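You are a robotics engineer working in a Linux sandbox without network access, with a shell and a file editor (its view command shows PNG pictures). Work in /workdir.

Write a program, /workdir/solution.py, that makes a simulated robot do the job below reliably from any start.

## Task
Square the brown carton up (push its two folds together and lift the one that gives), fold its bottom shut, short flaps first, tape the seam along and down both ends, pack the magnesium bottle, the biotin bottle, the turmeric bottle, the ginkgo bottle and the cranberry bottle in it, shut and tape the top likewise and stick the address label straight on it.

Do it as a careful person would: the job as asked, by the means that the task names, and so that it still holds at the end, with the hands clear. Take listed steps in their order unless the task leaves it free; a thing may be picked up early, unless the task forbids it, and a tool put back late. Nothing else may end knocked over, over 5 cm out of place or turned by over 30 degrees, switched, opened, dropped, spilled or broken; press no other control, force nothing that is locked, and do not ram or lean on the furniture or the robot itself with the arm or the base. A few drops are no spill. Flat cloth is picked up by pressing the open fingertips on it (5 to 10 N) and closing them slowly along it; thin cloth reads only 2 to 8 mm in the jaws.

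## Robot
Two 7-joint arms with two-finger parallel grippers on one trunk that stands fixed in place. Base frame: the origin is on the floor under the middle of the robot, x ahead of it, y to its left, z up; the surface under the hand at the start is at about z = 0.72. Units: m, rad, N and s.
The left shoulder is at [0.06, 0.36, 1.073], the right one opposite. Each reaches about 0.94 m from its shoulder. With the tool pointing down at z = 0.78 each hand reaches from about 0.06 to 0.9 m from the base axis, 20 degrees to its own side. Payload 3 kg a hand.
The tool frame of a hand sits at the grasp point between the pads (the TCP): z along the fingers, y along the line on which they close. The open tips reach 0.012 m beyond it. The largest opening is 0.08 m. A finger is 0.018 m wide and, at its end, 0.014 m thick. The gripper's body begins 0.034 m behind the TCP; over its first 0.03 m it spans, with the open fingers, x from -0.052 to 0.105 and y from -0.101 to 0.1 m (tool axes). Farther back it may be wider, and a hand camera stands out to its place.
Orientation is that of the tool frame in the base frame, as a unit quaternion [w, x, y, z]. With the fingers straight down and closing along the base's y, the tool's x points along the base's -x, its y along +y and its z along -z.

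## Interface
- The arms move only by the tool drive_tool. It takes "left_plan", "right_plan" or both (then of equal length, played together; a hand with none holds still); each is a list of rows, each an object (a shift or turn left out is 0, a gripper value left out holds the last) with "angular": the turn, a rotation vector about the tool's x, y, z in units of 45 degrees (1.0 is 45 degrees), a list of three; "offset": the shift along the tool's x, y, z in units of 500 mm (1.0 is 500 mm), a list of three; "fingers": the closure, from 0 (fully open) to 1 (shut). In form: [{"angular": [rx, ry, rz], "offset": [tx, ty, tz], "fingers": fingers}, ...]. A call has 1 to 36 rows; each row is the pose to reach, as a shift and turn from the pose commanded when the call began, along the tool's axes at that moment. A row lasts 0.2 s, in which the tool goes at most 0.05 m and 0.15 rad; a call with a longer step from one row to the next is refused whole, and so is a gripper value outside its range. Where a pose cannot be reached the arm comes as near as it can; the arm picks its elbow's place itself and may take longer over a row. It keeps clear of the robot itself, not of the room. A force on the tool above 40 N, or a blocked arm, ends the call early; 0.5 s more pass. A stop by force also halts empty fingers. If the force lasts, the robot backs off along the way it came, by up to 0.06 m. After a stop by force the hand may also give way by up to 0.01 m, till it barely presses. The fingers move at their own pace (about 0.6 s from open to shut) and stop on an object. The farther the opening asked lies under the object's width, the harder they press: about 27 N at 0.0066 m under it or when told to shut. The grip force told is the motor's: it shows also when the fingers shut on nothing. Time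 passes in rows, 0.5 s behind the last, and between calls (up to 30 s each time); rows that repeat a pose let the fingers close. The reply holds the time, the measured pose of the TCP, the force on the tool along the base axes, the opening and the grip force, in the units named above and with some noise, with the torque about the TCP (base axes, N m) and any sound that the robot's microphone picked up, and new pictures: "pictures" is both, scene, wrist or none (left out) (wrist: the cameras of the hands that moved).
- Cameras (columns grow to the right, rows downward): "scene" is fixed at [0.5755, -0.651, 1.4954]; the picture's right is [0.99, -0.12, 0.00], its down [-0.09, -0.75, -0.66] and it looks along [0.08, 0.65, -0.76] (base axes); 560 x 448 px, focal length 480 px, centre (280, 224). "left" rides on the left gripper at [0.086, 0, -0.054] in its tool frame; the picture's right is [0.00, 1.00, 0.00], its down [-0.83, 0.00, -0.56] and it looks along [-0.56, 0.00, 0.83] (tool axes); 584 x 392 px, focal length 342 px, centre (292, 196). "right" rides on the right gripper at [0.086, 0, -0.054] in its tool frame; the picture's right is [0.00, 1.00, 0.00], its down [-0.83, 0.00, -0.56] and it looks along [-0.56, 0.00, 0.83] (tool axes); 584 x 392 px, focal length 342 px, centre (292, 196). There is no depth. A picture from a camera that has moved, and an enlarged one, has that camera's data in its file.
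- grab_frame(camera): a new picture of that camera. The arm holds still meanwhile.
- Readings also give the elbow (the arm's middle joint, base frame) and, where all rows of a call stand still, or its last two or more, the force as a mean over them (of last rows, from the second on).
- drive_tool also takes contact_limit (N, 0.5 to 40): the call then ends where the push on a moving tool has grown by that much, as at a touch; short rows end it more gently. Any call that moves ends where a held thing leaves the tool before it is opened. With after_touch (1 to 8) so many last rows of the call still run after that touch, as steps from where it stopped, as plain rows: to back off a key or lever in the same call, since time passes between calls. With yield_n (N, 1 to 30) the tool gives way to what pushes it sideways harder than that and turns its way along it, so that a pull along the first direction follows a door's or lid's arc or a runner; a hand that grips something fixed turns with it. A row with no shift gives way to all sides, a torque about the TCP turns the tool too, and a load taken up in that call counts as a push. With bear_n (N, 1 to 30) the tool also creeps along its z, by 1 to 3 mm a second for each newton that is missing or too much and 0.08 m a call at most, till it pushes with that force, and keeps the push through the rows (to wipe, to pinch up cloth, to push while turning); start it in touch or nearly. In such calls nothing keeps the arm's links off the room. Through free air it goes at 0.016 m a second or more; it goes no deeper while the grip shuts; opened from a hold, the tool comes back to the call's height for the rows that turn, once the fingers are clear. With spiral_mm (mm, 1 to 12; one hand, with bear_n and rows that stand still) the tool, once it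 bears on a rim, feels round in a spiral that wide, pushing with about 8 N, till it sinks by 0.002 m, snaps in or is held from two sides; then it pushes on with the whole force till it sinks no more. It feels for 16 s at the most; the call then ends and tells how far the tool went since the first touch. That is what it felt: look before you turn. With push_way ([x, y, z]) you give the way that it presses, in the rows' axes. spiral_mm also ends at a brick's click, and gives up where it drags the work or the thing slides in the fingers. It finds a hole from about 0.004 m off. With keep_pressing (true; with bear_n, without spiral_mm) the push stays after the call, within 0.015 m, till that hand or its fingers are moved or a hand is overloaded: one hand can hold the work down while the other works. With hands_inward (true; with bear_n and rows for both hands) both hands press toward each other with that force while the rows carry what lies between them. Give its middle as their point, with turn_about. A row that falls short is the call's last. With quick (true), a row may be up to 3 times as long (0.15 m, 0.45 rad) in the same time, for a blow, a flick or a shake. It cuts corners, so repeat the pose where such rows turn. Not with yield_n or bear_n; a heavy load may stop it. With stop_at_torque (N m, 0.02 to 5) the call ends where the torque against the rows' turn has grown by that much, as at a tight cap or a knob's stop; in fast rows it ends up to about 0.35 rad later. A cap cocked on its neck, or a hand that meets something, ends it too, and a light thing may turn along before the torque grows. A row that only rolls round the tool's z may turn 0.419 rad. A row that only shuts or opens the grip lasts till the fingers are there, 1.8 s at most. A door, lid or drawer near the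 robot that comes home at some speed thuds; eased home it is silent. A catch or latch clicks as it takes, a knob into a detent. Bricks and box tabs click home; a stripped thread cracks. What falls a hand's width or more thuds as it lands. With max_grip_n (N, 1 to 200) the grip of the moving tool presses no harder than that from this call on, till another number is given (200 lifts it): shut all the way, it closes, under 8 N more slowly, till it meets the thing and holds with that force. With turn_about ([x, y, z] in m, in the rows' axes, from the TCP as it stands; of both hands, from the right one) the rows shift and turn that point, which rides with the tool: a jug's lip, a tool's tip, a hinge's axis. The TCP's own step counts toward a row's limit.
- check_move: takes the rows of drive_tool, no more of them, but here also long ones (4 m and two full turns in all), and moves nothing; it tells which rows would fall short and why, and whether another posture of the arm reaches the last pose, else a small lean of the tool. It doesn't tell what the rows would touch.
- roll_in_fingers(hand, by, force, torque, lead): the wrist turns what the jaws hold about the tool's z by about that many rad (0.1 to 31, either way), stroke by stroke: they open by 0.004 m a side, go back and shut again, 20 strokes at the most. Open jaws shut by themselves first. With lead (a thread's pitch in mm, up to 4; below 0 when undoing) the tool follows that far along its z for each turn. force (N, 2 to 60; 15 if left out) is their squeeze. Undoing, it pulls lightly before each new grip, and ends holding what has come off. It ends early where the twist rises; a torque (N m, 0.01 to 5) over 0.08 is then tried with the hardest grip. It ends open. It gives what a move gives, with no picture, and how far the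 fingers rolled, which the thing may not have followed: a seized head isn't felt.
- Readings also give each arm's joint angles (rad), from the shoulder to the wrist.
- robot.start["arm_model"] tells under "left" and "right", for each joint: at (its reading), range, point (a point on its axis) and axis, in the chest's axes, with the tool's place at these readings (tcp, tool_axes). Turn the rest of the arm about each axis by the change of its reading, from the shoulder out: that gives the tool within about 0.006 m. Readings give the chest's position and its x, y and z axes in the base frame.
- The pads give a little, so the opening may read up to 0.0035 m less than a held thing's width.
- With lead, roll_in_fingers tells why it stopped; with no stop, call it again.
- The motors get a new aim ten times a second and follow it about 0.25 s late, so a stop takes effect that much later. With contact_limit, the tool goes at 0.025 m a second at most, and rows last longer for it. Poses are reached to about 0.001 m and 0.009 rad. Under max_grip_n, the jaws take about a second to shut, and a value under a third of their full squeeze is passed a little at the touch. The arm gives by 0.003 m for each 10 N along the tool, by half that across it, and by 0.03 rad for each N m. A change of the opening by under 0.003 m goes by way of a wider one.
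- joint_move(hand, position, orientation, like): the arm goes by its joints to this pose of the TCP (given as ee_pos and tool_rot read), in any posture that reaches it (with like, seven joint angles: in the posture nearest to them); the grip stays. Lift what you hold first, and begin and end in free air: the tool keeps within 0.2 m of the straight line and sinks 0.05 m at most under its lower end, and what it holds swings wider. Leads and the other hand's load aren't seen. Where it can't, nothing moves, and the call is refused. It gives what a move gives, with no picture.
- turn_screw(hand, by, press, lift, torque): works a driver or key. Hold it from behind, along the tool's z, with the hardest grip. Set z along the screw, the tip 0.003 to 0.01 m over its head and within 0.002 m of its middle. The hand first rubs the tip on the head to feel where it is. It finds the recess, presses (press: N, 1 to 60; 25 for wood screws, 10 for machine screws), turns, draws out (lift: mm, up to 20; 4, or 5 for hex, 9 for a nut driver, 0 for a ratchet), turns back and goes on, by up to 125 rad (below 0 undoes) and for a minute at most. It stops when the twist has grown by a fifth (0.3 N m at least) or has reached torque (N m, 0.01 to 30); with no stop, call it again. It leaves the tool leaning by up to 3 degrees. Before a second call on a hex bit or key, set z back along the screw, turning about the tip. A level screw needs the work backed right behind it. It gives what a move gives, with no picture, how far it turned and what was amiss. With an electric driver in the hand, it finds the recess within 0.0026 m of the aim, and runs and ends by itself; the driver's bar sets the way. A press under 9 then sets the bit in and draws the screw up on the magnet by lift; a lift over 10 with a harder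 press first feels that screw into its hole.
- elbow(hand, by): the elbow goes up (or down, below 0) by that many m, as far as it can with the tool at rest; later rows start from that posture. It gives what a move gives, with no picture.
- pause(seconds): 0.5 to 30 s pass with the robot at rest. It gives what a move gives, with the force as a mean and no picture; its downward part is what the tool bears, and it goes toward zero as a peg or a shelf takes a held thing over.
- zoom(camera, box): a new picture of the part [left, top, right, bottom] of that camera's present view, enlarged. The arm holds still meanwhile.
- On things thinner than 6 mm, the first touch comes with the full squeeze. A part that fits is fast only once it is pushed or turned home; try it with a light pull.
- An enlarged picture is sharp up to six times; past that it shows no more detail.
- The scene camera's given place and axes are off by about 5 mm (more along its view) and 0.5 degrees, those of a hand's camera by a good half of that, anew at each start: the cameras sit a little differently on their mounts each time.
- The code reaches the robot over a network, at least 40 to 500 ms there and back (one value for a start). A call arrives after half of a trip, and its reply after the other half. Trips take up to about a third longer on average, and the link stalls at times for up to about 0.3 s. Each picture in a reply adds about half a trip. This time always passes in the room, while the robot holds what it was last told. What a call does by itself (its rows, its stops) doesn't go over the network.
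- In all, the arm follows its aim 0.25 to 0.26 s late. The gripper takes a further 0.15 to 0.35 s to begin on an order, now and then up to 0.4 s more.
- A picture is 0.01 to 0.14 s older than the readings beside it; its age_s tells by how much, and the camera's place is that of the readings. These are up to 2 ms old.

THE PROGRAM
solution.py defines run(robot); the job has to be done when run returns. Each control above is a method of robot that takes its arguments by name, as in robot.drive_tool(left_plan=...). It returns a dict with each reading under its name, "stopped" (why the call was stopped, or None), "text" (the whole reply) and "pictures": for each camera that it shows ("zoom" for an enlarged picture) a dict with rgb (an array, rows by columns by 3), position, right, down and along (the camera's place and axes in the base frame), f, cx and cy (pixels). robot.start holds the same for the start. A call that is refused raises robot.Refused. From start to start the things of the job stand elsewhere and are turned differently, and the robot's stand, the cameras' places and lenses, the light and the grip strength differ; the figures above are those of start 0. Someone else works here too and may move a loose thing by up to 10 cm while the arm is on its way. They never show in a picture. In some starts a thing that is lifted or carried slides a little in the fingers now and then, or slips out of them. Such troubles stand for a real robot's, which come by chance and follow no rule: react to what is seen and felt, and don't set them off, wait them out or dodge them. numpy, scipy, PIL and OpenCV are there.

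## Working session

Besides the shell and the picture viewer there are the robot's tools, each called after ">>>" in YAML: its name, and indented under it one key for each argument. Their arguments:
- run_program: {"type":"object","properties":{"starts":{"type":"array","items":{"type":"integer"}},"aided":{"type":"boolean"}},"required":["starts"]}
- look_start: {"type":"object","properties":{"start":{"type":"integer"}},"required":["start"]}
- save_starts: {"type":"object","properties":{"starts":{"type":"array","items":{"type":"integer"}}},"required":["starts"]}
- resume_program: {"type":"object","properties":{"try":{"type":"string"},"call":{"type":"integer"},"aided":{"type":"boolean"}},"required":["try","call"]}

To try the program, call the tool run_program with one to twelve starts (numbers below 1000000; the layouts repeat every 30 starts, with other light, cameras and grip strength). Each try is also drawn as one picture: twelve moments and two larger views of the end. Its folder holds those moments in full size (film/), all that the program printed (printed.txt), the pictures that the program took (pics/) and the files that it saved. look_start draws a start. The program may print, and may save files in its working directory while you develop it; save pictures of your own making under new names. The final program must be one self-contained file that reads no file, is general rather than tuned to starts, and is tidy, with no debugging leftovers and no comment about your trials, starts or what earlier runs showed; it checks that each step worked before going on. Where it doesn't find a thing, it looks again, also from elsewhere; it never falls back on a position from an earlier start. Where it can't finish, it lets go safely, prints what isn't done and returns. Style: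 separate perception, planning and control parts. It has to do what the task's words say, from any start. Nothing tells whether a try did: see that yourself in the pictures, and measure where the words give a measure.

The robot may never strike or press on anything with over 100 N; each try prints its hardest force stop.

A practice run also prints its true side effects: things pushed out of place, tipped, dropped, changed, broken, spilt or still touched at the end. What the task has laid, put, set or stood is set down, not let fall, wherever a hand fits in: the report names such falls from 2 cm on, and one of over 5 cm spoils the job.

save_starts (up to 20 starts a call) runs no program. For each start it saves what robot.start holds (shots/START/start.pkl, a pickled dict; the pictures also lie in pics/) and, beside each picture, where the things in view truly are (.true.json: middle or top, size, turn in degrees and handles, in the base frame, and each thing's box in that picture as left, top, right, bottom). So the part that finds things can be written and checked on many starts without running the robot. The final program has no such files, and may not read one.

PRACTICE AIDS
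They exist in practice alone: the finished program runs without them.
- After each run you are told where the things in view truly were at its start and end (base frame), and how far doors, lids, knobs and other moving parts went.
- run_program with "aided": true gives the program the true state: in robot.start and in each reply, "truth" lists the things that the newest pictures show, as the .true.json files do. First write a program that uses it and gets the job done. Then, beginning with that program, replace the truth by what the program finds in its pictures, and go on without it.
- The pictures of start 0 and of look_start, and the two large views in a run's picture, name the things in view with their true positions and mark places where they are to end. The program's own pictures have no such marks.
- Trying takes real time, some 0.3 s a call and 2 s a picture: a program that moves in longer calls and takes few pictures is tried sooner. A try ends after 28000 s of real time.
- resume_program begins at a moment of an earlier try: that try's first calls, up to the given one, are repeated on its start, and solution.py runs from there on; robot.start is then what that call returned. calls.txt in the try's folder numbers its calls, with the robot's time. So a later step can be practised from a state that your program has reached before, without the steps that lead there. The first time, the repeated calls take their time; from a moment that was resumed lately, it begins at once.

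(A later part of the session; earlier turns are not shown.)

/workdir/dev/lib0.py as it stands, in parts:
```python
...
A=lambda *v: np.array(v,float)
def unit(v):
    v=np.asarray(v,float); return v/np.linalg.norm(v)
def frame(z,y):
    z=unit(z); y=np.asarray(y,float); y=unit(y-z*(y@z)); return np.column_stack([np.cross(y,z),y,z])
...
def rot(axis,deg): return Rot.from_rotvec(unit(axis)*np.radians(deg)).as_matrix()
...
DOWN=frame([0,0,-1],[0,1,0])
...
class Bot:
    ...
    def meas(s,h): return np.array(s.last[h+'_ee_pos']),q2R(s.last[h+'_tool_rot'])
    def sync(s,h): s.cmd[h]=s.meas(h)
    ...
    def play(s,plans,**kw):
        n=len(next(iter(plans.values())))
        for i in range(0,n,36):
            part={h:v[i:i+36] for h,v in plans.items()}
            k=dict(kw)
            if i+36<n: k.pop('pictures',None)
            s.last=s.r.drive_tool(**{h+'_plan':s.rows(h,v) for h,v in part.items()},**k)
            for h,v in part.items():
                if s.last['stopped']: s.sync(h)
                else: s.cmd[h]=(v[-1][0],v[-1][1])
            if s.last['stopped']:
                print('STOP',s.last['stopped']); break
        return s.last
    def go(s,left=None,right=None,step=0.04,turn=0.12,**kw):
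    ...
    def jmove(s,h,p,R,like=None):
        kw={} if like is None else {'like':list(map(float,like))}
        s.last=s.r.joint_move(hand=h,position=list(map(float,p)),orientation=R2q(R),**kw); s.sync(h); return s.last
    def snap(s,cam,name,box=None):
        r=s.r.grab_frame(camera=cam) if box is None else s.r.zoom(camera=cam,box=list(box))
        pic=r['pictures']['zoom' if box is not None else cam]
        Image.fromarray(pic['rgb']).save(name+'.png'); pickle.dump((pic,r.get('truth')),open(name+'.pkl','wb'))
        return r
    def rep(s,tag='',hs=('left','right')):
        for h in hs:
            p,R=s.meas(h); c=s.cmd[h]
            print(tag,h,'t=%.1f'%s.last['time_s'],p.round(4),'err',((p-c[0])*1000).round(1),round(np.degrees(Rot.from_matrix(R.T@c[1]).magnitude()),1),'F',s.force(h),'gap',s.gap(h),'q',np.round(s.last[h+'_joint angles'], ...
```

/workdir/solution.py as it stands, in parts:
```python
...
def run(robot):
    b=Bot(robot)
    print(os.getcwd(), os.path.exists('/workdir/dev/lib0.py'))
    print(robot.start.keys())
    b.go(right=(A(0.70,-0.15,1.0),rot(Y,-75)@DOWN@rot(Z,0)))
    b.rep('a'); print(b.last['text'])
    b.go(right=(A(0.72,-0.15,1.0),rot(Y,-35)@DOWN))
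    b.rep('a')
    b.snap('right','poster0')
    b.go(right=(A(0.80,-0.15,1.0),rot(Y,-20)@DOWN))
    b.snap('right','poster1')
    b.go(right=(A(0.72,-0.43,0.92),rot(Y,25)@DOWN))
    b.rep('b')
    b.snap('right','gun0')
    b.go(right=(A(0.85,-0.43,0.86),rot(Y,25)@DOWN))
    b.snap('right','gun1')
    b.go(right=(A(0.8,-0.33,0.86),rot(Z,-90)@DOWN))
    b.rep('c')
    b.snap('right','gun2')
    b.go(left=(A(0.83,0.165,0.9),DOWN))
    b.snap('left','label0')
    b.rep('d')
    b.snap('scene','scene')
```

View /workdir/viz/a.png

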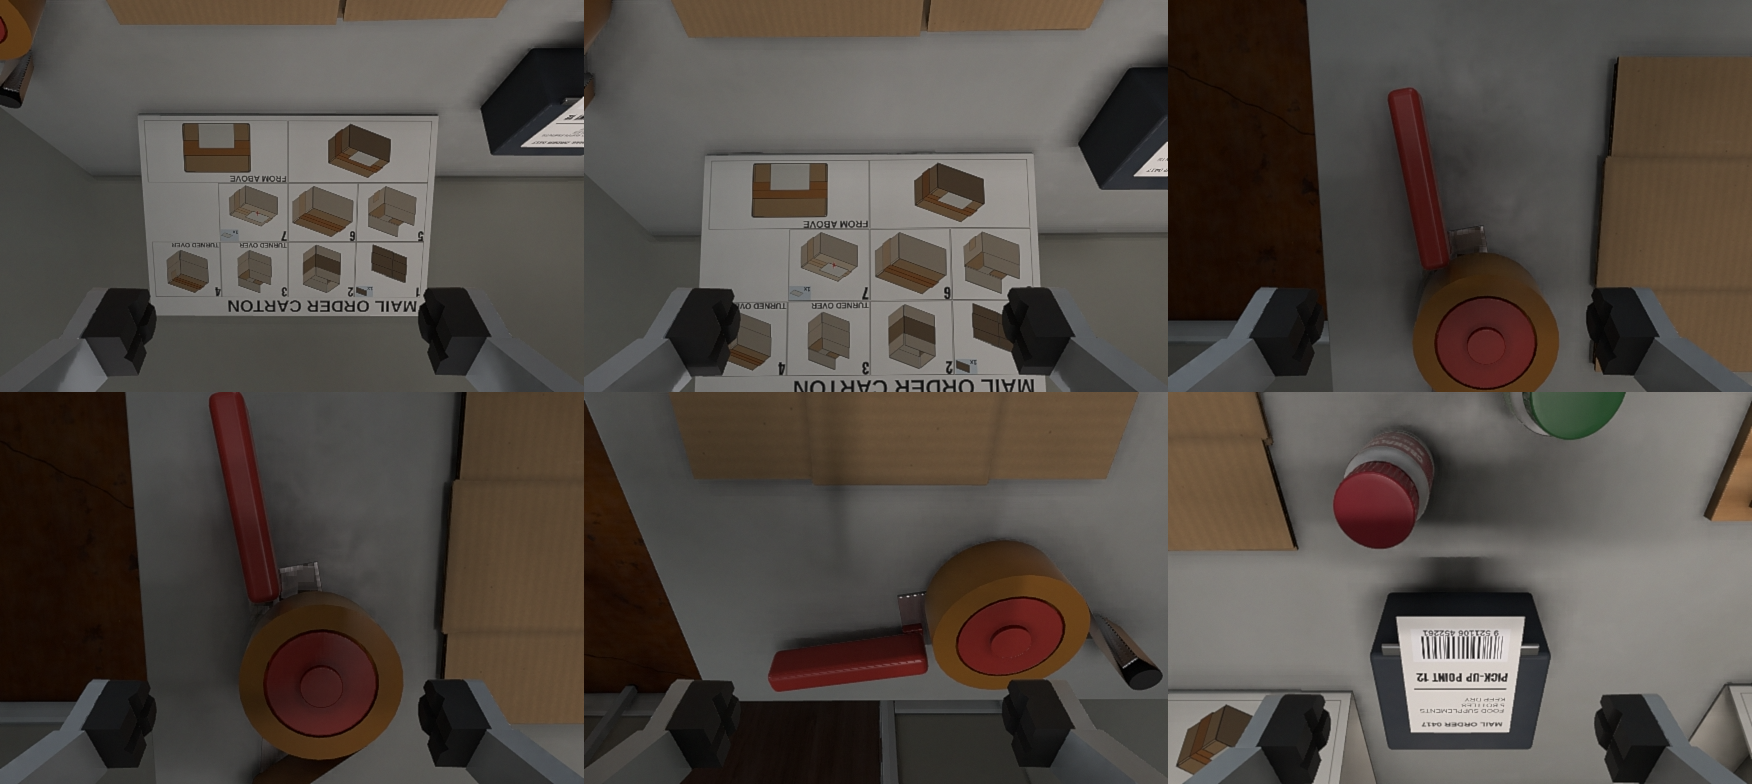

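View /workdir/runs/004_start15/film.png

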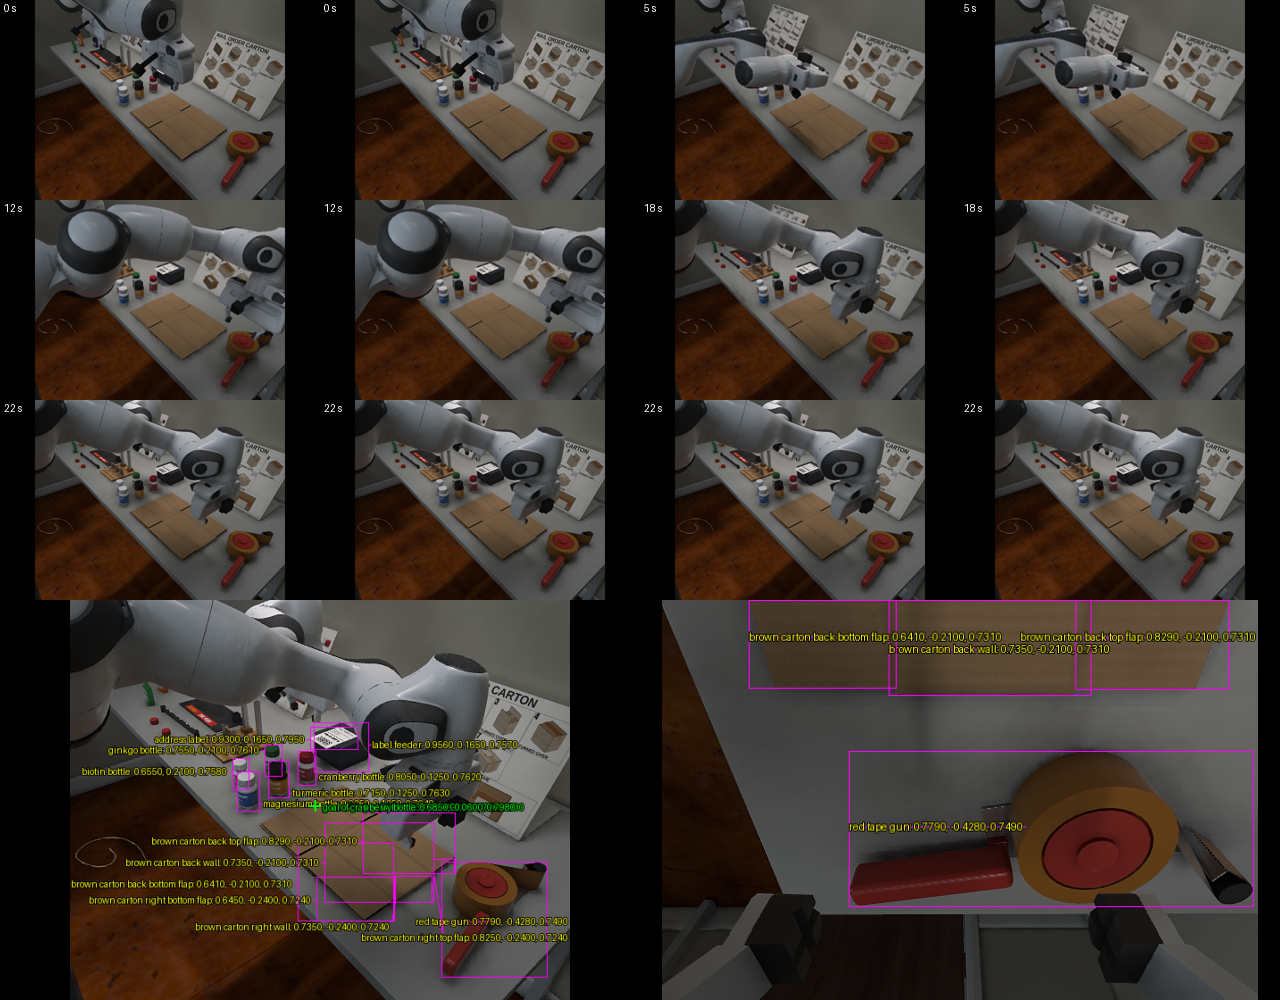

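```bash
cd /workdir; cat > dev/e1.py <<'E'
def run(robot):
    b=Bot(robot)
    b.go(right=(A(0.80,-0.17,1.0),rot(Y,-30)@DOWN))
    b.snap('right','p',[120,100,460,380])
    b.snap('right','p1',[120,100,290,240])
    b.snap('right','p2',[290,100,460,240])
    b.snap('right','p3',[120,230,290,370])
    b.snap('right','p4',[290,230,460,370])
    b.go(right=(A(0.78,-0.43,0.88),rot(Y,0)@DOWN))
    b.rep('b')
    b.snap('right','gun0')
    b.go(right=(A(0.85,-0.43,0.83),rot(Y,-5)@DOWN))
    b.rep('b')
    b.snap('right','gun1')
    b.go(right=(A(0.85,-0.33,0.80),rot(Y,-25)@rot(Z,-90)@DOWN))
    b.rep('c')
    b.snap('right','gun2')
    b.go(right=(A(0.8,-0.45,0.86),DOWN))
    b.go(right=(A(0.82,-0.50,0.80),rot(Y,-25)@rot(Z,90)@DOWN))
    b.rep('c')
    b.snap('right','gun3')
E
cat dev/lib0.py dev/e1.py > solution.py
```

```text
(no output)
```

>>> run_program:
  starts: [18]
  aided: true

```text
start 18: the program ran to its end; ended at 22 s after 15 calls; force stops 0; side effects: none; picture: runs/005_start18/film.png
truly, at the start (base frame, m): brown carton middle [0.735, -0.06, 0.722], turned -90.0 degrees; magnesium bottle middle [0.625, 0.125, 0.764], turned -80.0 degrees; brown carton inside top [0.685, -0.06, 0.798], turned -90.0 degrees; biotin bottle middle [0.655, 0.21, 0.758], turned -105.0 degrees; turmeric bottle middle [0.715, 0.125, 0.763], turned -65.0 degrees; ginkgo bottle middle [0.755, 0.21, 0.761], turned -90.0 degrees; cranberry bottle middle [0.805, 0.125, 0.762], turned -98.0 degrees; address label middle [0.93, 0.165, 0.795], turned -90.0 degrees; brown carton back bottom flap middle [0.641, -0.21, 0.731], turned to 0.0 degrees (shut 90.0, open 0.0); brown carton front bottom flap middle [0.641, -0.06, 0.722], turned to 0.0 degrees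 (shut 90.0, open 0.0); brown carton left bottom flap middle [0.645, -0.03, 0.728], turned to 0.0 degrees (shut 90.0, open 0.0); brown carton back wall middle [0.735, -0.21, 0.731], turned to 178.0 degrees (shut 90.0, open 0.0); brown carton right wall middle [0.735, -0.24, 0.724], turned to 2.0 degrees (shut 90.0, open 0.0); brown carton left wall middle [0.735, -0.03, 0.728], turned to 2.0 degrees (shut 90.0, open 0.0); display hook middle [0.721, 0.363, 0.755], turned -90.0 degrees; stand post middle [0.815, 0.375, 0.809], turned -90.0 degrees
truly, at the end (base frame, m): brown carton middle [0.735, -0.06, 0.722], turned -90.0 degrees; magnesium bottle middle [0.625, 0.125, 0.764], turned -80.0 degrees; brown carton inside top [0.685, -0.06, 0.798], turned -90.0 degrees; biotin bottle middle [0.655, 0.21, 0.758], turned -105.0 degrees; turmeric bottle middle [0.715, 0.125, 0.763], turned -65.0 degrees; ginkgo bottle middle [0.755, 0.21, 0.761], turned -90.0 degrees; cranberry bottle middle [0.805, 0.125, 0.762], turned -98.0 degrees; address label middle [0.93, 0.165, 0.795], turned -90.0 degrees; red tape gun middle [0.779, -0.428, 0.749], turned 10.0 degrees; brown carton back top flap middle [0.829, -0.21, 0.731], turned to 0.0 degrees (shut 90.0, open 0.0); brown carton back wall middle [0.735, -0.21, 0.731], turned to 178.0 degrees (shut 90.0, open 0.0); brown carton back bottom flap middle [0.641, -0.21, 0.731], turned to 0.0 degrees (shut 90.0, open 0.0); display hook middle [0.721, 0.363, 0.755], turned -90.0 degrees; stand post middle [0.815, 0.375, 0.809], turned -90.0 degrees; display hook middle [0.721, 0.415, 0.755], turned -90.0 degrees; display hook middle [0.721, 0.467, 0.755], turned -90.0 degrees
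truly, parts that move: brown carton back bottom flap turns from 90 (shut) to 0 (open) degrees: 0 at the start, 0 to 0 on the way, 0 at the end; brown carton front bottom flap turns from 90 (shut) to 0 (open) degrees: 0 at the start, 0 to 0 on the way, 0 at the end; brown carton left bottom flap turns from 90 (shut) to 0 (open) degrees: 0 at the start, 0 to 0 on the way, 0 at the end; brown carton back wall turns from 90 (shut) to 0 (open) degrees: 178 at the start, 178 to 178 on the way, 178 at the end; brown carton right wall turns from 90 (shut) to 0 (open) degrees: 2 at the start, 2 to 2 on the way, 2 at the end; brown carton left wall turns from 90 (shut) to 0 (open) degrees: 2 at the start, 2 to 2 on the way, 2 at the end; brown carton back top flap turns from 90 (shut) to 0 (open) degrees: 0 at the start, 0 to 0 on the way, 0 at the end; brown carton front top flap turns from 90 (shut) to 0 (open) degrees: 0 at the start, 0 to 0 on the way, 0 at the end
b left t=7.2 [0.5725 0.3164 1.0809] err [0.  0.  0.2] 0.0 F [0.1 0.7 0.6] gap 0.0798 q [ 0.02 -0.1   0.06  2.17  0.01  1.08  0.08]
b right t=7.2 [ 0.781  -0.4287  0.8789] err [ 1.   1.3 -1.1] 0.3 F [0.2 0.2 0.9] gap 0.0799 q [-0.14  0.76  0.05  1.44 -0.04  0.94 -0.08]
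b left t=9.2 [0.5724 0.3164 1.0808] err [-0.1  0.   0.1] 0.0 F [ 0.4  0.5 -0.3] gap 0.0798 q [ 0.02 -0.1   0.06  2.17  0.01  1.08  0.08]
b right t=9.2 [ 0.8492 -0.4312  0.8298] err [-0.8 -1.2 -0.2] 0.1 F [-0.1 -0.4  0.7] gap 0.0799 q [-0.12  1.06  0.05  1.06 -0.04  0.94 -0.08]
c left t=13.6 [0.5724 0.3165 1.0807] err [-0.1  0.1  0. ] 0.0 F [-0.5 -0.3  0.7] gap 0.0798 q [ 0.02 -0.1   0.06  2.17  0.01  1.08  0.08]
c right t=13.6 [ 0.85   -0.3299  0.7995] err [ 0.   0.1 -0.5] 0.2 F [-0.1  0.3  0. ] gap 0.0799 q [ 0.23  0.99 -0.22  1.43  0.39  0.31  1.37]
c left t=21.3 [0.5725 0.3163 1.0807] err [ 0.  -0.1  0. ] 0.0 F [0.4 0.  0.1] gap 0.0798 q [ 0.02 -0.1   0.06  2.17  0.01  1.08  0.08]
c right t=21.3 [ 0.8206 -0.4996  0.8005] err [0.6 0.4 0.5] 0.3 F [-0.7 -0.1 -0.2] gap 0.0799 q [-0.49  0.97  0.34  1.52 -0.47  0.29 -1.5 ]
```

```bash
cd /workdir; cat > mont.py <<'E'
import sys,glob,os
from PIL import Image, ImageDraw
# usage: mont.py rundir cols [scale=] names...   (name~ = rotate 180)
d=sys.argv[1]
if not os.path.isdir(d): d=sorted(glob.glob('runs/%03d_*'%int(d)))[0] if d!='L' else sorted(glob.glob('runs/*'))[-1]
cols=int(sys.argv[2]); sc=1.0; ns=[]
for a in sys.argv[3:]:
    if a.startswith('s='): sc=float(a[2:])
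    else:
        r=a.endswith('~'); a=a.rstrip('~')
        fs=sorted(glob.glob(os.path.join(d,a+'.png')))
        ns+=[(f,r) for f in fs]
ims=[]
for f,r in ns:
    im=Image.open(f).convert('RGB')
    if r: im=im.rotate(180)
    if sc!=1: im=im.resize((int(im.width*sc),int(im.height*sc)),Image.LANCZOS)
    ImageDraw.Draw(im).text((3,3),os.path.basename(f)[:-4],fill='yellow'); ims.append(im)
w=max(i.width for i in ims); h=max(i.height for i in ims)
M=Image.new('RGB',(w*min(cols,len(ims)),h*((len(ims)+cols-1)//cols)))
for i,im in enumerate(ims): M.paste(im,((i%cols)*w,(i//cols)*h))
M.save('viz/a.png'); print(d,M.size)
E
python3 mont.py L 2 p4~ p3~ p2~ p1~; cp viz/a.png viz/b.png; python3 mont.py L 2 gun*
```

```text
runs/005_start18 (1168, 784)
runs/005_start18 (1168, 784)
```

View /workdir/viz/b.png

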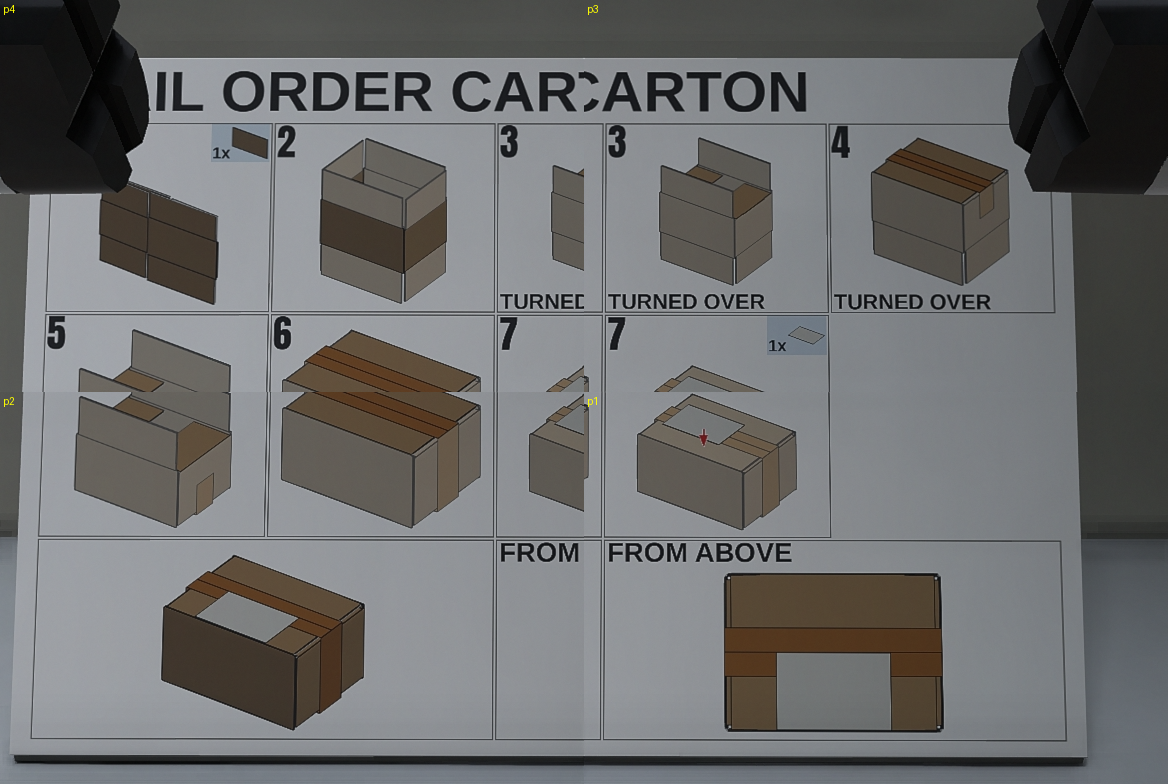

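View /workdir/viz/a.png

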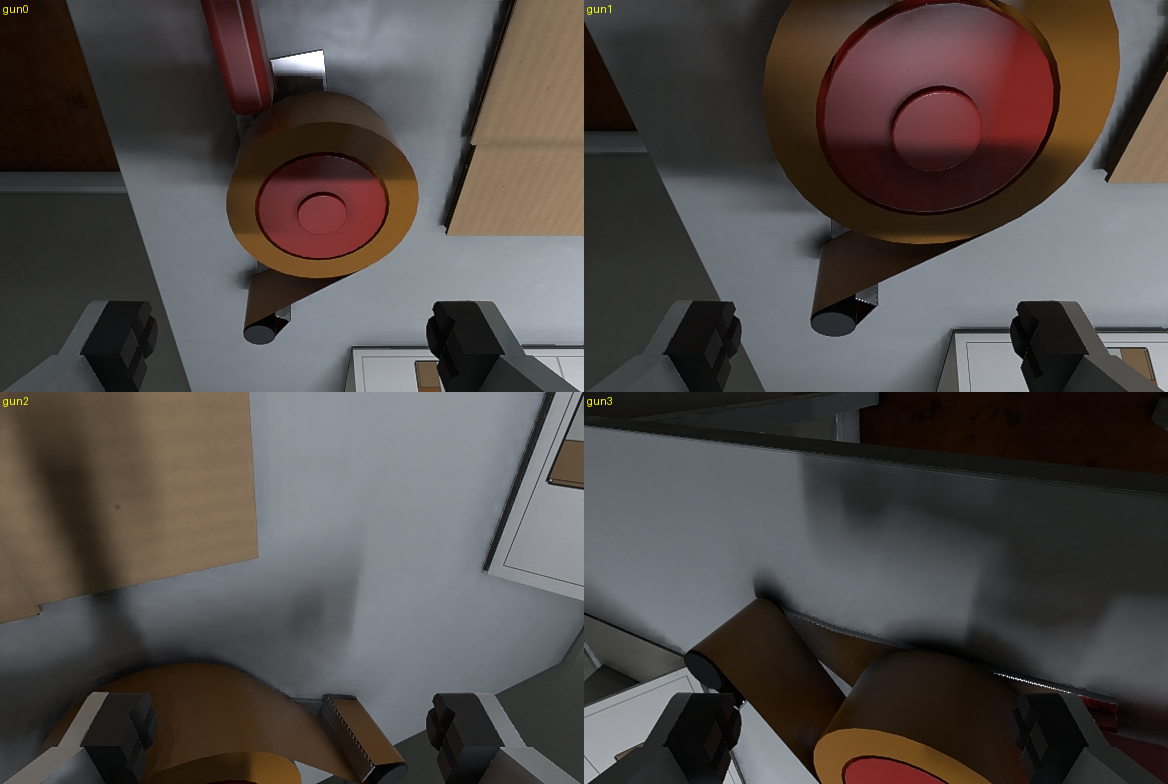

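```bash
cd /workdir; cat > dev/kin.py <<'E'
class Arm:
    def __init__(s,model,chest):
        s.at=np.array(model['at']); s.lim=np.array(model['range']); s.pt=np.array(model['point'])+chest
        s.ax=np.array([unit(a) for a in model['axis']]); s.tcp=np.array(model['tcp'])+chest
        s.R0=Rot.from_matrix(np.array(model['tool_axes']).T).as_matrix()
    def fk(s,q):
        R=np.eye(3); t=np.zeros(3); P=[]; W=[]
        Rs=Rot.from_rotvec(s.ax*(np.asarray(q)-s.at)[:,None]).as_matrix()
        for i in range(7):
            P.append(R@s.pt[i]+t); W.append(R@s.ax[i])
            t=R@(s.pt[i]-Rs[i]@s.pt[i])+t; R=R@Rs[i]
        return R@s.tcp+t,R@s.R0,np.array(P),np.array(W)
    def ik(s,p,R,q0,n=80,margin=0.05,centre=0.0):
        q=np.array(q0,float); lo=s.lim[:,0]+margin; hi=s.lim[:,1]-margin
        for k in range(n):
            pp,RR,P,W=s.fk(q)
            e=np.r_[p-pp,0.3*Rot.from_matrix(R@RR.T).as_rotvec()]
            if np.linalg.norm(e)<2e-4 and (centre==0 or k>n//2): break
            J=np.vstack([np.cross(W,pp-P).T,0.3*W.T])
            Ji=J.T@np.linalg.inv(J@J.T+1e-4*np.eye(6))
            dq=Ji@e
            if centre:
                u=(q-(lo+hi)/2)/((hi-lo)/2)
                dq-=centre*(np.eye(7)-Ji@J)@(u**3)
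            dq*=min(1,0.3/np.abs(dq).max())
            q=np.clip(q+dq,lo,hi)
        return q,np.linalg.norm(e)
E
cat >> dev/lib0.py <<'E'
_log=open('log.txt','w')
def log(*a): print(*a,file=_log,flush=True)
def tr(r,tag=''):
    T={t['name']:t for t in r.get('truth') or []}
    out=[]
    for n,t in T.items():
        if 'now' in t: out.append('%s=%.0f'%(''.join(w[0] for w in n.split()[2:]),t['now']))
    c=T.get('brown carton')
    log(tag,'t=%.1f'%r['time_s'],' '.join(sorted(out)),c and (c['centre'],c['yaw'],c['tilt']))
    return T
E
sed -i 's/^            print(tag,h/            log(tag,h/; s/print(.STOP.,/log("STOP",/' dev/lib0.py
python3 - <<'E'
s=open('/workdir/dev/lib0.py').read()
s=s.replace("""                else: s.cmd[h]=(v[-1][0],v[-1][1])
""","""                else:
                    s.cmd[h]=(v[-1][0],v[-1][1]); p,R=s.meas(h)
                    if np.linalg.norm(p-v[-1][0])>0.012 or Rot.from_matrix(R.T@v[-1][1]).magnitude()>0.1 or 'bear_n' in kw or 'yield_n' in kw:
                        log('SHORT',h,((p-v[-1][0])*1000).round(1)); s.sync(h)
            extra=[l for l in s.last['text'].split('\\n') if not l.startswith(('left_','right_','time_s','chest','left joints','right joints','pictures'))]
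            if extra: log('TEXT',extra)
""")
open('/workdir/dev/lib0.py','w').write(s)
E
cat > dev/e1.py <<'E'
def run(robot):
    b=Bot(robot)
    RL=rot(Z,0)@DOWN
    RR=rot(X,30)@rot(Z,90)@DOWN
    RL=rot(X,-20)@rot(Z,90)@DOWN
    b.go(left=(A(0.735,0.062,0.90),RL,0.0),right=(A(0.735,-0.335,0.90),RR,0.0))
    b.rep('above')
    tr(b.snap('scene','s0'))
    b.go(left=(A(0.735,0.062,0.76),RL,0.0),right=(A(0.735,-0.335,0.76),RR,0.0))
    b.rep('low')
    b.go(right=(A(0.735,-0.335,0.72),RR,0.0),contact_limit=3); b.rep('touchR',['right'])
    b.go(left=(A(0.735,0.062,0.72),RL,0.0),contact_limit=3); b.rep('touchL',['left'])
    tr(b.snap('scene','s1'))
E
cat dev/lib0.py dev/e1.py > solution.py; python3 - <<'E'
exec(open('/workdir/dev/lib0.py').read().replace("open('log.txt','w')","None"))
print(rot(X,30)@rot(Z,90)@DOWN)
E
```

```text
[[-2.22044605e-16 -1.00000000e+00  0.00000000e+00]
 [-8.66025404e-01  1.92296269e-16  5.00000000e-01]
 [-5.00000000e-01  1.11022302e-16 -8.66025404e-01]]
```

```bash
cd /workdir; cat > dev/e1.py <<'E'
def camframe(look,up):
    # tool orientation so that camera looks along look
    C=frame(look,np.cross(-np.asarray(up,float),look)); # z look, y = right
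    Ct=frame([-0.5626,0,0.8268],[0,1,0])
    return C@Ct.T
def run(robot):
    b=Bot(robot)
    R=camframe(A(0,1,0),A(0,0,-1))
    log(R)
    b.go(left=(A(0.55,0.25,1.0),DOWN))
    b.jmove('right',A(0.55,-0.15,1.15),R)
    b.rep('a')
    b.snap('right','h0')
    b.go(left=(None,rot(Z,90)@DOWN))
    b.snap('right','h1')
    b.snap('right','h1z',[192,80,392,214])
    b.go(left=(None,DOWN))
    b.go(left=(None,rot(Z,-90)@DOWN,0.0))
    b.snap('right','h2')
    b.go(left=(None,DOWN))
    b.go(left=(None,rot(X,-80)@DOWN,0.08))
    b.snap('right','h3')
    b.rep('a')
E
cat dev/lib0.py dev/e1.py > solution.py
```

```text
(no output)
```

>>> run_program:
  starts: [18]

```text
start 18: the program ran to its end; ended at 25 s after 12 calls; force stops 0; side effects: none; picture: runs/006_start18/film.png
truly, at the start (base frame, m): brown carton middle [0.735, -0.06, 0.722], turned -90.0 degrees; magnesium bottle middle [0.625, 0.125, 0.764], turned -80.0 degrees; brown carton inside top [0.685, -0.06, 0.798], turned -90.0 degrees; biotin bottle middle [0.655, 0.21, 0.758], turned -105.0 degrees; turmeric bottle middle [0.715, 0.125, 0.763], turned -65.0 degrees; ginkgo bottle middle [0.755, 0.21, 0.761], turned -90.0 degrees; cranberry bottle middle [0.805, 0.125, 0.762], turned -98.0 degrees; address label middle [0.93, 0.165, 0.795], turned -90.0 degrees; brown carton back bottom flap middle [0.641, -0.21, 0.731], turned to 0.0 degrees (shut 90.0, open 0.0); brown carton front bottom flap middle [0.641, -0.06, 0.722], turned to 0.0 degrees (shut 90.0, open 0.0); brown carton left bottom flap middle [0.645, -0.03, 0.728], turned to 0.0 degrees (shut 90.0, open 0.0); brown carton back wall middle [0.735, -0.21, 0.731], turned to 178.0 degrees (shut 90.0, open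 0.0); brown carton right wall middle [0.735, -0.24, 0.724], turned to 2.0 degrees (shut 90.0, open 0.0); brown carton left wall middle [0.735, -0.03, 0.728], turned to 2.0 degrees (shut 90.0, open 0.0); display hook middle [0.721, 0.363, 0.755], turned -90.0 degrees; stand post middle [0.815, 0.375, 0.809], turned -90.0 degrees
truly, at the end (base frame, m): brown carton middle [0.735, -0.06, 0.722], turned -90.0 degrees; magnesium bottle middle [0.625, 0.125, 0.764], turned -80.0 degrees; brown carton inside top [0.685, -0.06, 0.798], turned -90.0 degrees; biotin bottle middle [0.655, 0.21, 0.758], turned -105.0 degrees; turmeric bottle middle [0.715, 0.125, 0.763], turned -65.0 degrees; ginkgo bottle middle [0.755, 0.21, 0.761], turned -90.0 degrees; cranberry bottle middle [0.805, 0.125, 0.762], turned -98.0 degrees; address label middle [0.93, 0.165, 0.795], turned -90.0 degrees; display hook middle [0.721, 0.363, 0.755], turned -90.0 degrees; display hook middle [0.721, 0.415, 0.755], turned -90.0 degrees; stand post middle [0.815, 0.375, 0.809], turned -90.0 degrees; display hook middle [0.721, 0.467, 0.755], turned -90.0 degrees; parts holder middle [0.755, 0.415, 0.742], turned -90.0 degrees; stand post middle [0.815, 0.455, 0.809], turned -90.0 degrees; brown carton left bottom flap middle [0.645, -0.03, 0.728], turned to 0.0 degrees (shut 90.0, open 0.0); brown carton front bottom flap middle [0.641, -0.06, 0.722], turned to 0.0 degrees (shut 90.0, open 0.0)
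truly, parts that move: brown carton back bottom flap turns from 90 (shut) to 0 (open) degrees: 0 at the start, 0 to 0 on the way, 0 at the end; brown carton front bottom flap turns from 90 (shut) to 0 (open) degrees: 0 at the start, 0 to 0 on the way, 0 at the end; brown carton left bottom flap turns from 90 (shut) to 0 (open) degrees: 0 at the start, 0 to 0 on the way, 0 at the end; brown carton back wall turns from 90 (shut) to 0 (open) degrees: 178 at the start, 178 to 178 on the way, 178 at the end; brown carton right wall turns from 90 (shut) to 0 (open) degrees: 2 at the start, 2 to 2 on the way, 2 at the end; brown carton left wall turns from 90 (shut) to 0 (open) degrees: 2 at the start, 2 to 2 on the way, 2 at the end
```

```bash
cd /workdir; python3 mont.py L 3 'h*~'; cat $(ls -d runs/* | tail -1)/log.txt
```

```text
runs/006_start18 (1752, 784)
[[ 0.         -1.          0.        ]
 [-0.56256709  0.          0.82675164]
 [-0.82675164  0.         -0.56256709]]
a left t=4.7 [0.5498 0.2503 0.9985] err [-0.2  0.3 -1.5] 0.0 F [ 0.  -0.1 -0.4] gap 0.0798 q [ 0.09 -0.04  0.13  2.32  0.01  0.86  0.22]
a right t=4.7 [ 0.5497 -0.1491  1.1494] err [0. 0. 0.] 0.0 F [-0.8  0.1 -0.1] gap 0.0799 q [ 1.8  -1.27 -1.3   2.28 -0.48  0.81 -0.88]
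a left t=24.3 [0.5507 0.2497 1.0003] err [ 0.7 -0.3  0.3] 0.3 F [ 0.6 -0.2  0.7] gap 0.0801 q [-0.1   0.22 -0.08  2.28  1.33  1.55 -0.94]
a right t=24.3 [ 0.5498 -0.1501  1.1497] err [ 0.1 -1.   0.3] 0.2 F [ 0.1 -0.7  0.1] gap 0.0799 q [ 1.8  -1.26 -1.3   2.28 -0.48  0.81 -0.88]
```

View /workdir/viz/a.png

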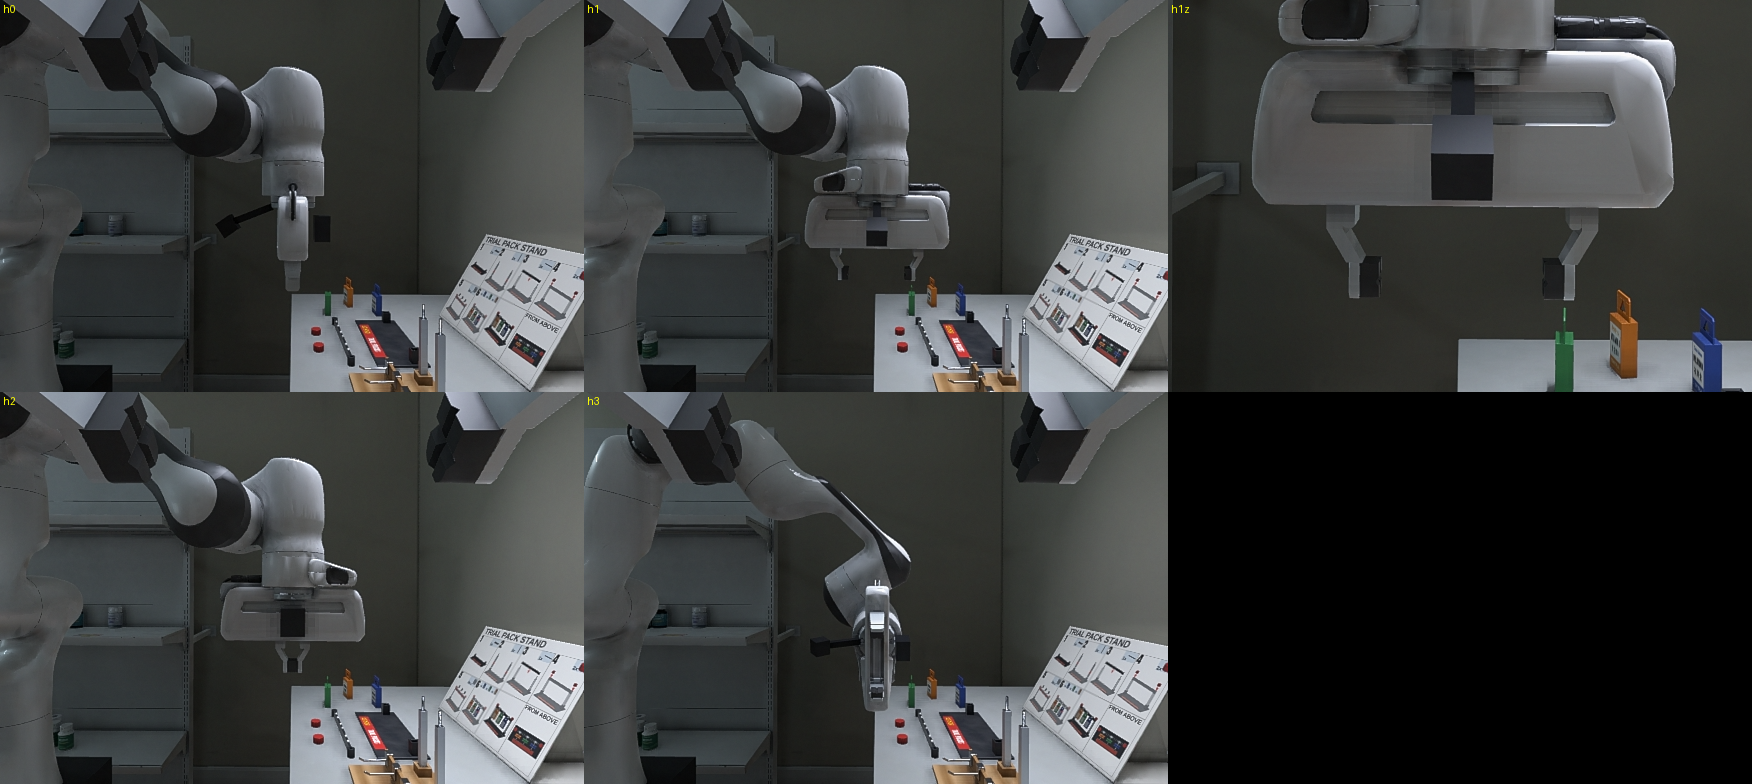

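```bash
cd /workdir; cat > dev/e1.py <<'E'
def run(robot):
    b=Bot(robot)
    RR=rot(X,20)@rot(Z,-90)@DOWN
    RL=rot(X,-10)@rot(Z,90)@DOWN
    b.go(left=(A(0.70,0.062,0.90),RL,0.0),right=(A(0.735,-0.337,0.90),RR,0.0))
    b.rep('above')
    b.go(left=(A(0.70,0.062,0.76),RL,0.0),right=(A(0.735,-0.337,0.76),RR,0.0))
    b.rep('low')
    b.go(right=(A(0.735,-0.337,0.72),RR,0.0),contact_limit=3,step=0.005); b.rep('touchR',['right'])
    b.go(left=(A(0.70,0.062,0.72),RL,0.0),contact_limit=3,step=0.005); b.rep('touchL',['left'])
    tr(b.snap('scene','s1'))
    pl=b.cmd['left'][0]+A(0,0,0.002); pr=b.cmd['right'][0]+A(0,0,0.002)
    b.go(left=(pl,),right=(pr,))
    b.go(right=(pr+A(0,0.03,0),),contact_limit=5,step=0.005); b.rep('push')
    tr(b.snap('scene','s2'))
    p0=b.cmd['right'][0]
    def at(a): 
        a=np.radians(a); a0=np.radians(2); return p0+0.15*A(0,np.cos(a0)-np.cos(a),np.sin(a)-np.sin(a0))
    last=2
    for a in (6,12,20,30,40):
        b.go(right=[(at(x),) for x in np.linspace(last,a,5)[1:]]); last=a
        b.rep('a%d'%a)
        tr(b.snap('scene','s3_%02d'%a))
    b.go(right=(b.cmd['right'][0]+A(0,-0.04,0),),step=0.01)
    tr(b.snap('scene','s4'))
E
cat dev/lib0.py dev/e1.py > solution.py; cat > show.sh <<'E'
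#!/bin/bash
cd /workdir; python3 mont.py L "$@"; cat $(ls -d runs/* | tail -1)/log.txt
E
chmod +x show.sh
```

```text
(no output)
```

>>> run_program:
  starts: [15]
  aided: true

```text
start 15: the program crashed; ended at 9 s after 5 calls; force stops 1, the hardest at 40 N; side effects: order turmeric is still touched; order gun is still touched; picture: runs/007_start15/film.png
truly, at the start (base frame, m): brown carton middle [0.735, -0.06, 0.722], turned -90.0 degrees; magnesium bottle middle [0.625, 0.125, 0.764], turned -80.0 degrees; brown carton inside top [0.685, -0.06, 0.798], turned -90.0 degrees; biotin bottle middle [0.655, 0.21, 0.758], turned -105.0 degrees; turmeric bottle middle [0.715, 0.125, 0.763], turned -65.0 degrees; ginkgo bottle middle [0.755, 0.21, 0.761], turned -90.0 degrees; cranberry bottle middle [0.805, 0.125, 0.762], turned -98.0 degrees; address label middle [0.93, 0.165, 0.795], turned -90.0 degrees; brown carton back bottom flap middle [0.641, -0.21, 0.731], turned to 0.0 degrees (shut 90.0, open 0.0); brown carton right bottom flap middle [0.645, -0.24, 0.724], turned to -0.0 degrees (shut 90.0, open 0.0); display hook middle [0.721, 0.363, 0.755], turned -90.0 degrees; brown carton back wall middle [0.735, -0.21, 0.731], turned to 178.0 degrees (shut 90.0, open 0.0); brown carton right wall middle [0.735, -0.24, 0.724], turned to 2.0 degrees (shut 90.0, open 0.0); stand post middle [0.815, 0.375, 0.809], turned -90.0 degrees; display hook middle [0.721, 0.415, 0.755], turned -90.0 degrees; brown carton front bottom flap middle [0.641, -0.06, 0.722], turned to 0.0 degrees (shut 90.0, open 0.0)
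truly, at the end (base frame, m): brown carton middle [0.735, -0.06, 0.722], turned -90.0 degrees; magnesium bottle middle [0.625, 0.125, 0.764], turned -80.0 degrees; biotin bottle middle [0.655, 0.21, 0.758], turned -105.0 degrees; turmeric bottle middle [0.716, 0.127, 0.763], turned -65.0 degrees; ginkgo bottle middle [0.755, 0.21, 0.761], turned -90.0 degrees; cranberry bottle middle [0.805, 0.125, 0.762], turned -98.0 degrees; address label middle [0.93, 0.165, 0.795], turned -90.0 degrees; brown carton left wall middle [0.735, -0.03, 0.728], turned to 2.0 degrees (shut 90.0, open 0.0); red tape gun middle [0.779, -0.428, 0.749], turned 10.0 degrees; brown carton left bottom flap middle [0.645, -0.03, 0.728], turned to 0.0 degrees (shut 90.0, open 0.0); brown carton back wall middle [0.735, -0.21, 0.731], turned to 178.0 degrees (shut 90.0, open 0.0); brown carton right bottom flap middle [0.645, -0.24, 0.724], turned to -0.0 degrees (shut 90.0, open 0.0); brown carton front bottom flap middle [0.641, -0.06, 0.722], turned to 0.0 degrees (shut 90.0, open 0.0); brown carton back bottom flap middle [0.641, -0.21, 0.731], turned to 0.0 degrees (shut 90.0, open 0.0); brown carton back top flap middle [0.829, -0.21, 0.731], turned to 0.0 degrees (shut 90.0, open 0.0); brown carton left top flap middle [0.825, -0.03, 0.728], turned to 0.0 degrees (shut 90.0, open 0.0)
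truly, parts that move: brown carton back bottom flap turns from 90 (shut) to 0 (open) degrees: 0 at the start, 0 to 0 on the way, 0 at the end; brown carton right bottom flap turns from 90 (shut) to 0 (open) degrees: -0 at the start, -0 to -0 on the way, -0 at the end; brown carton back wall turns from 90 (shut) to 0 (open) degrees: 178 at the start, 178 to 178 on the way, 178 at the end; brown carton right wall turns from 90 (shut) to 0 (open) degrees: 2 at the start, 2 to 2 on the way, 2 at the end; brown carton front bottom flap turns from 90 (shut) to 0 (open) degrees: 0 at the start, 0 to 0 on the way, 0 at the end; brown carton left wall turns from 90 (shut) to 0 (open) degrees: 2 at the start, 2 to 2 on the way, 2 at the end; brown carton left bottom flap turns from 90 (shut) to 0 (open) degrees: 0 at the start, 0 to 0 on the way, 0 at the end; brown carton right top flap turns from 90 (shut) to 0 (open) degrees: -0 at the start, -0 to -0 on the way, -0 at the end
Traceback (most recent call last):
  File "solution.py", line 102, in run
    tr(b.snap('scene','s1'))
    ~~^^^^^^^^^^^^^^^^^^^^^^
  File "solution.py", line 90, in tr
    log(tag,'t=%.1f'%r['time_s'],' '.join(sorted(out)),c and (c['centre'],c['yaw'],c['tilt']))
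                     ~^^^^^^^^^^
KeyError: 'time_s'
```

```bash
cd /workdir; ./show.sh 4 's*' s=0.8
```

```text
runs/007_start15 (448, 358)
above left t=3.5 [0.7003 0.0602 0.9011] err [ 0.3 -1.8  1.1] 0.2 F [-1.4 -0.6 -0.8] gap 0.0 q [ 0.42  0.64 -0.01  1.61  0.22  0.83  1.84]
above right t=3.5 [ 0.7349 -0.3372  0.9007] err [-0.1 -0.2  0.7] 0.4 F [-0.6 -0.1 -0.1] gap 0.0 q [ 0.02  0.6  -0.07  1.67  0.48  0.95  1.24]
TEXT ['stops so far: 1, the hardest at 40 N', 'stopped in row 4 (left hand): the force on the tool passed its limit at 40 N (the readings are from after the stop); the commanded pose is now the measured one']
STOP stopped in row 4 (left hand): the force on the tool passed its limit at 40 N (the readings are from after the stop); the commanded pose is now the measured one
low left t=5.2 [0.7006 0.062  0.7703] err [0. 0. 0.] 0.0 F [-1.3  0.1  3.7] gap 0.0037 q [0.41 0.88 0.01 1.57 0.25 0.65 1.79]
low right t=5.2 [ 0.7333 -0.3348  0.7717] err [0. 0. 0.] 0.0 F [0.3 0.5 0.1] gap 0.0 q [ 0.    0.83 -0.03  1.63  0.54  0.77  1.14]
TEXT ['stops so far: 1, the hardest at 40 N', "stopped in row 7 (right hand): the force on the tool changed by as much as was asked; the commanded pose now lies on the row's line, as far along as the tool got"]
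STOP stopped in row 7 (right hand): the force on the tool changed by as much as was asked; the commanded pose now lies on the row's line, as far along as the tool got
touchR right t=7.4 [ 0.7342 -0.3365  0.7468] err [0. 0. 0.] 0.0 F [ 0.  -1.   0.1] gap 0.0 q [-0.    0.88 -0.02  1.6   0.55  0.74  1.12]
TEXT ['stops so far: 1, the hardest at 40 N', "stopped in row 2 (left hand): the force on the tool changed by as much as was asked; the commanded pose now lies on the row's line, as far along as the tool got"]
STOP stopped in row 2 (left hand): the force on the tool changed by as much as was asked; the commanded pose now lies on the row's line, as far along as the tool got
touchL left t=8.5 [0.7007 0.062  0.7705] err [0. 0. 0.] 0.0 F [-0.8 -0.5  0.8] gap 0.0 q [0.41 0.88 0.01 1.57 0.25 0.65 1.78]
```

View /workdir/viz/a.png

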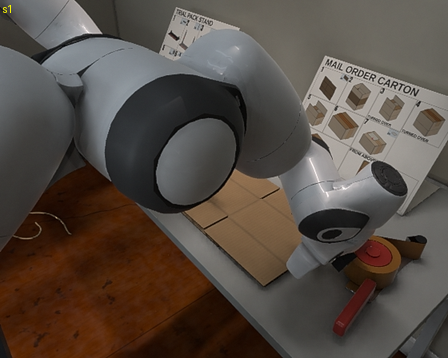

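```bash
cd /workdir; sed -i "s/log(tag,'t=%.1f'%r\['time_s'\],/log(tag,/" dev/lib0.py
sed -i "s/log(\"STOP\",s.last\['stopped'\]); break/break/" dev/lib0.py
sed -i "s/'chest','left joints'/'chest','stops so far','left joints'/; s/if extra: log('TEXT',extra)/if extra: log('TEXT',[e[:130] for e in extra])/" dev/lib0.py
cat > dev/e1.py <<'E'
def run(robot):
    b=Bot(robot)
    b.go(right=(A(0.735,-0.135,0.77),DOWN,0.08))
    b.go(right=(A(0.735,-0.135,0.72),),contact_limit=4,step=0.005); b.rep('press',['right'])
    p=b.cmd['right'][0]
    b.go(right=(p+A(-0.11,-0.045,0),),bear_n=6,step=0.015); b.rep('drag',['right'])
    b.go(right=(b.cmd['right'][0]+A(0,0,0.15),))
    tr(b.snap('right','s0'))
E
cat dev/lib0.py dev/e1.py > solution.py
```

```text
(no output)
```

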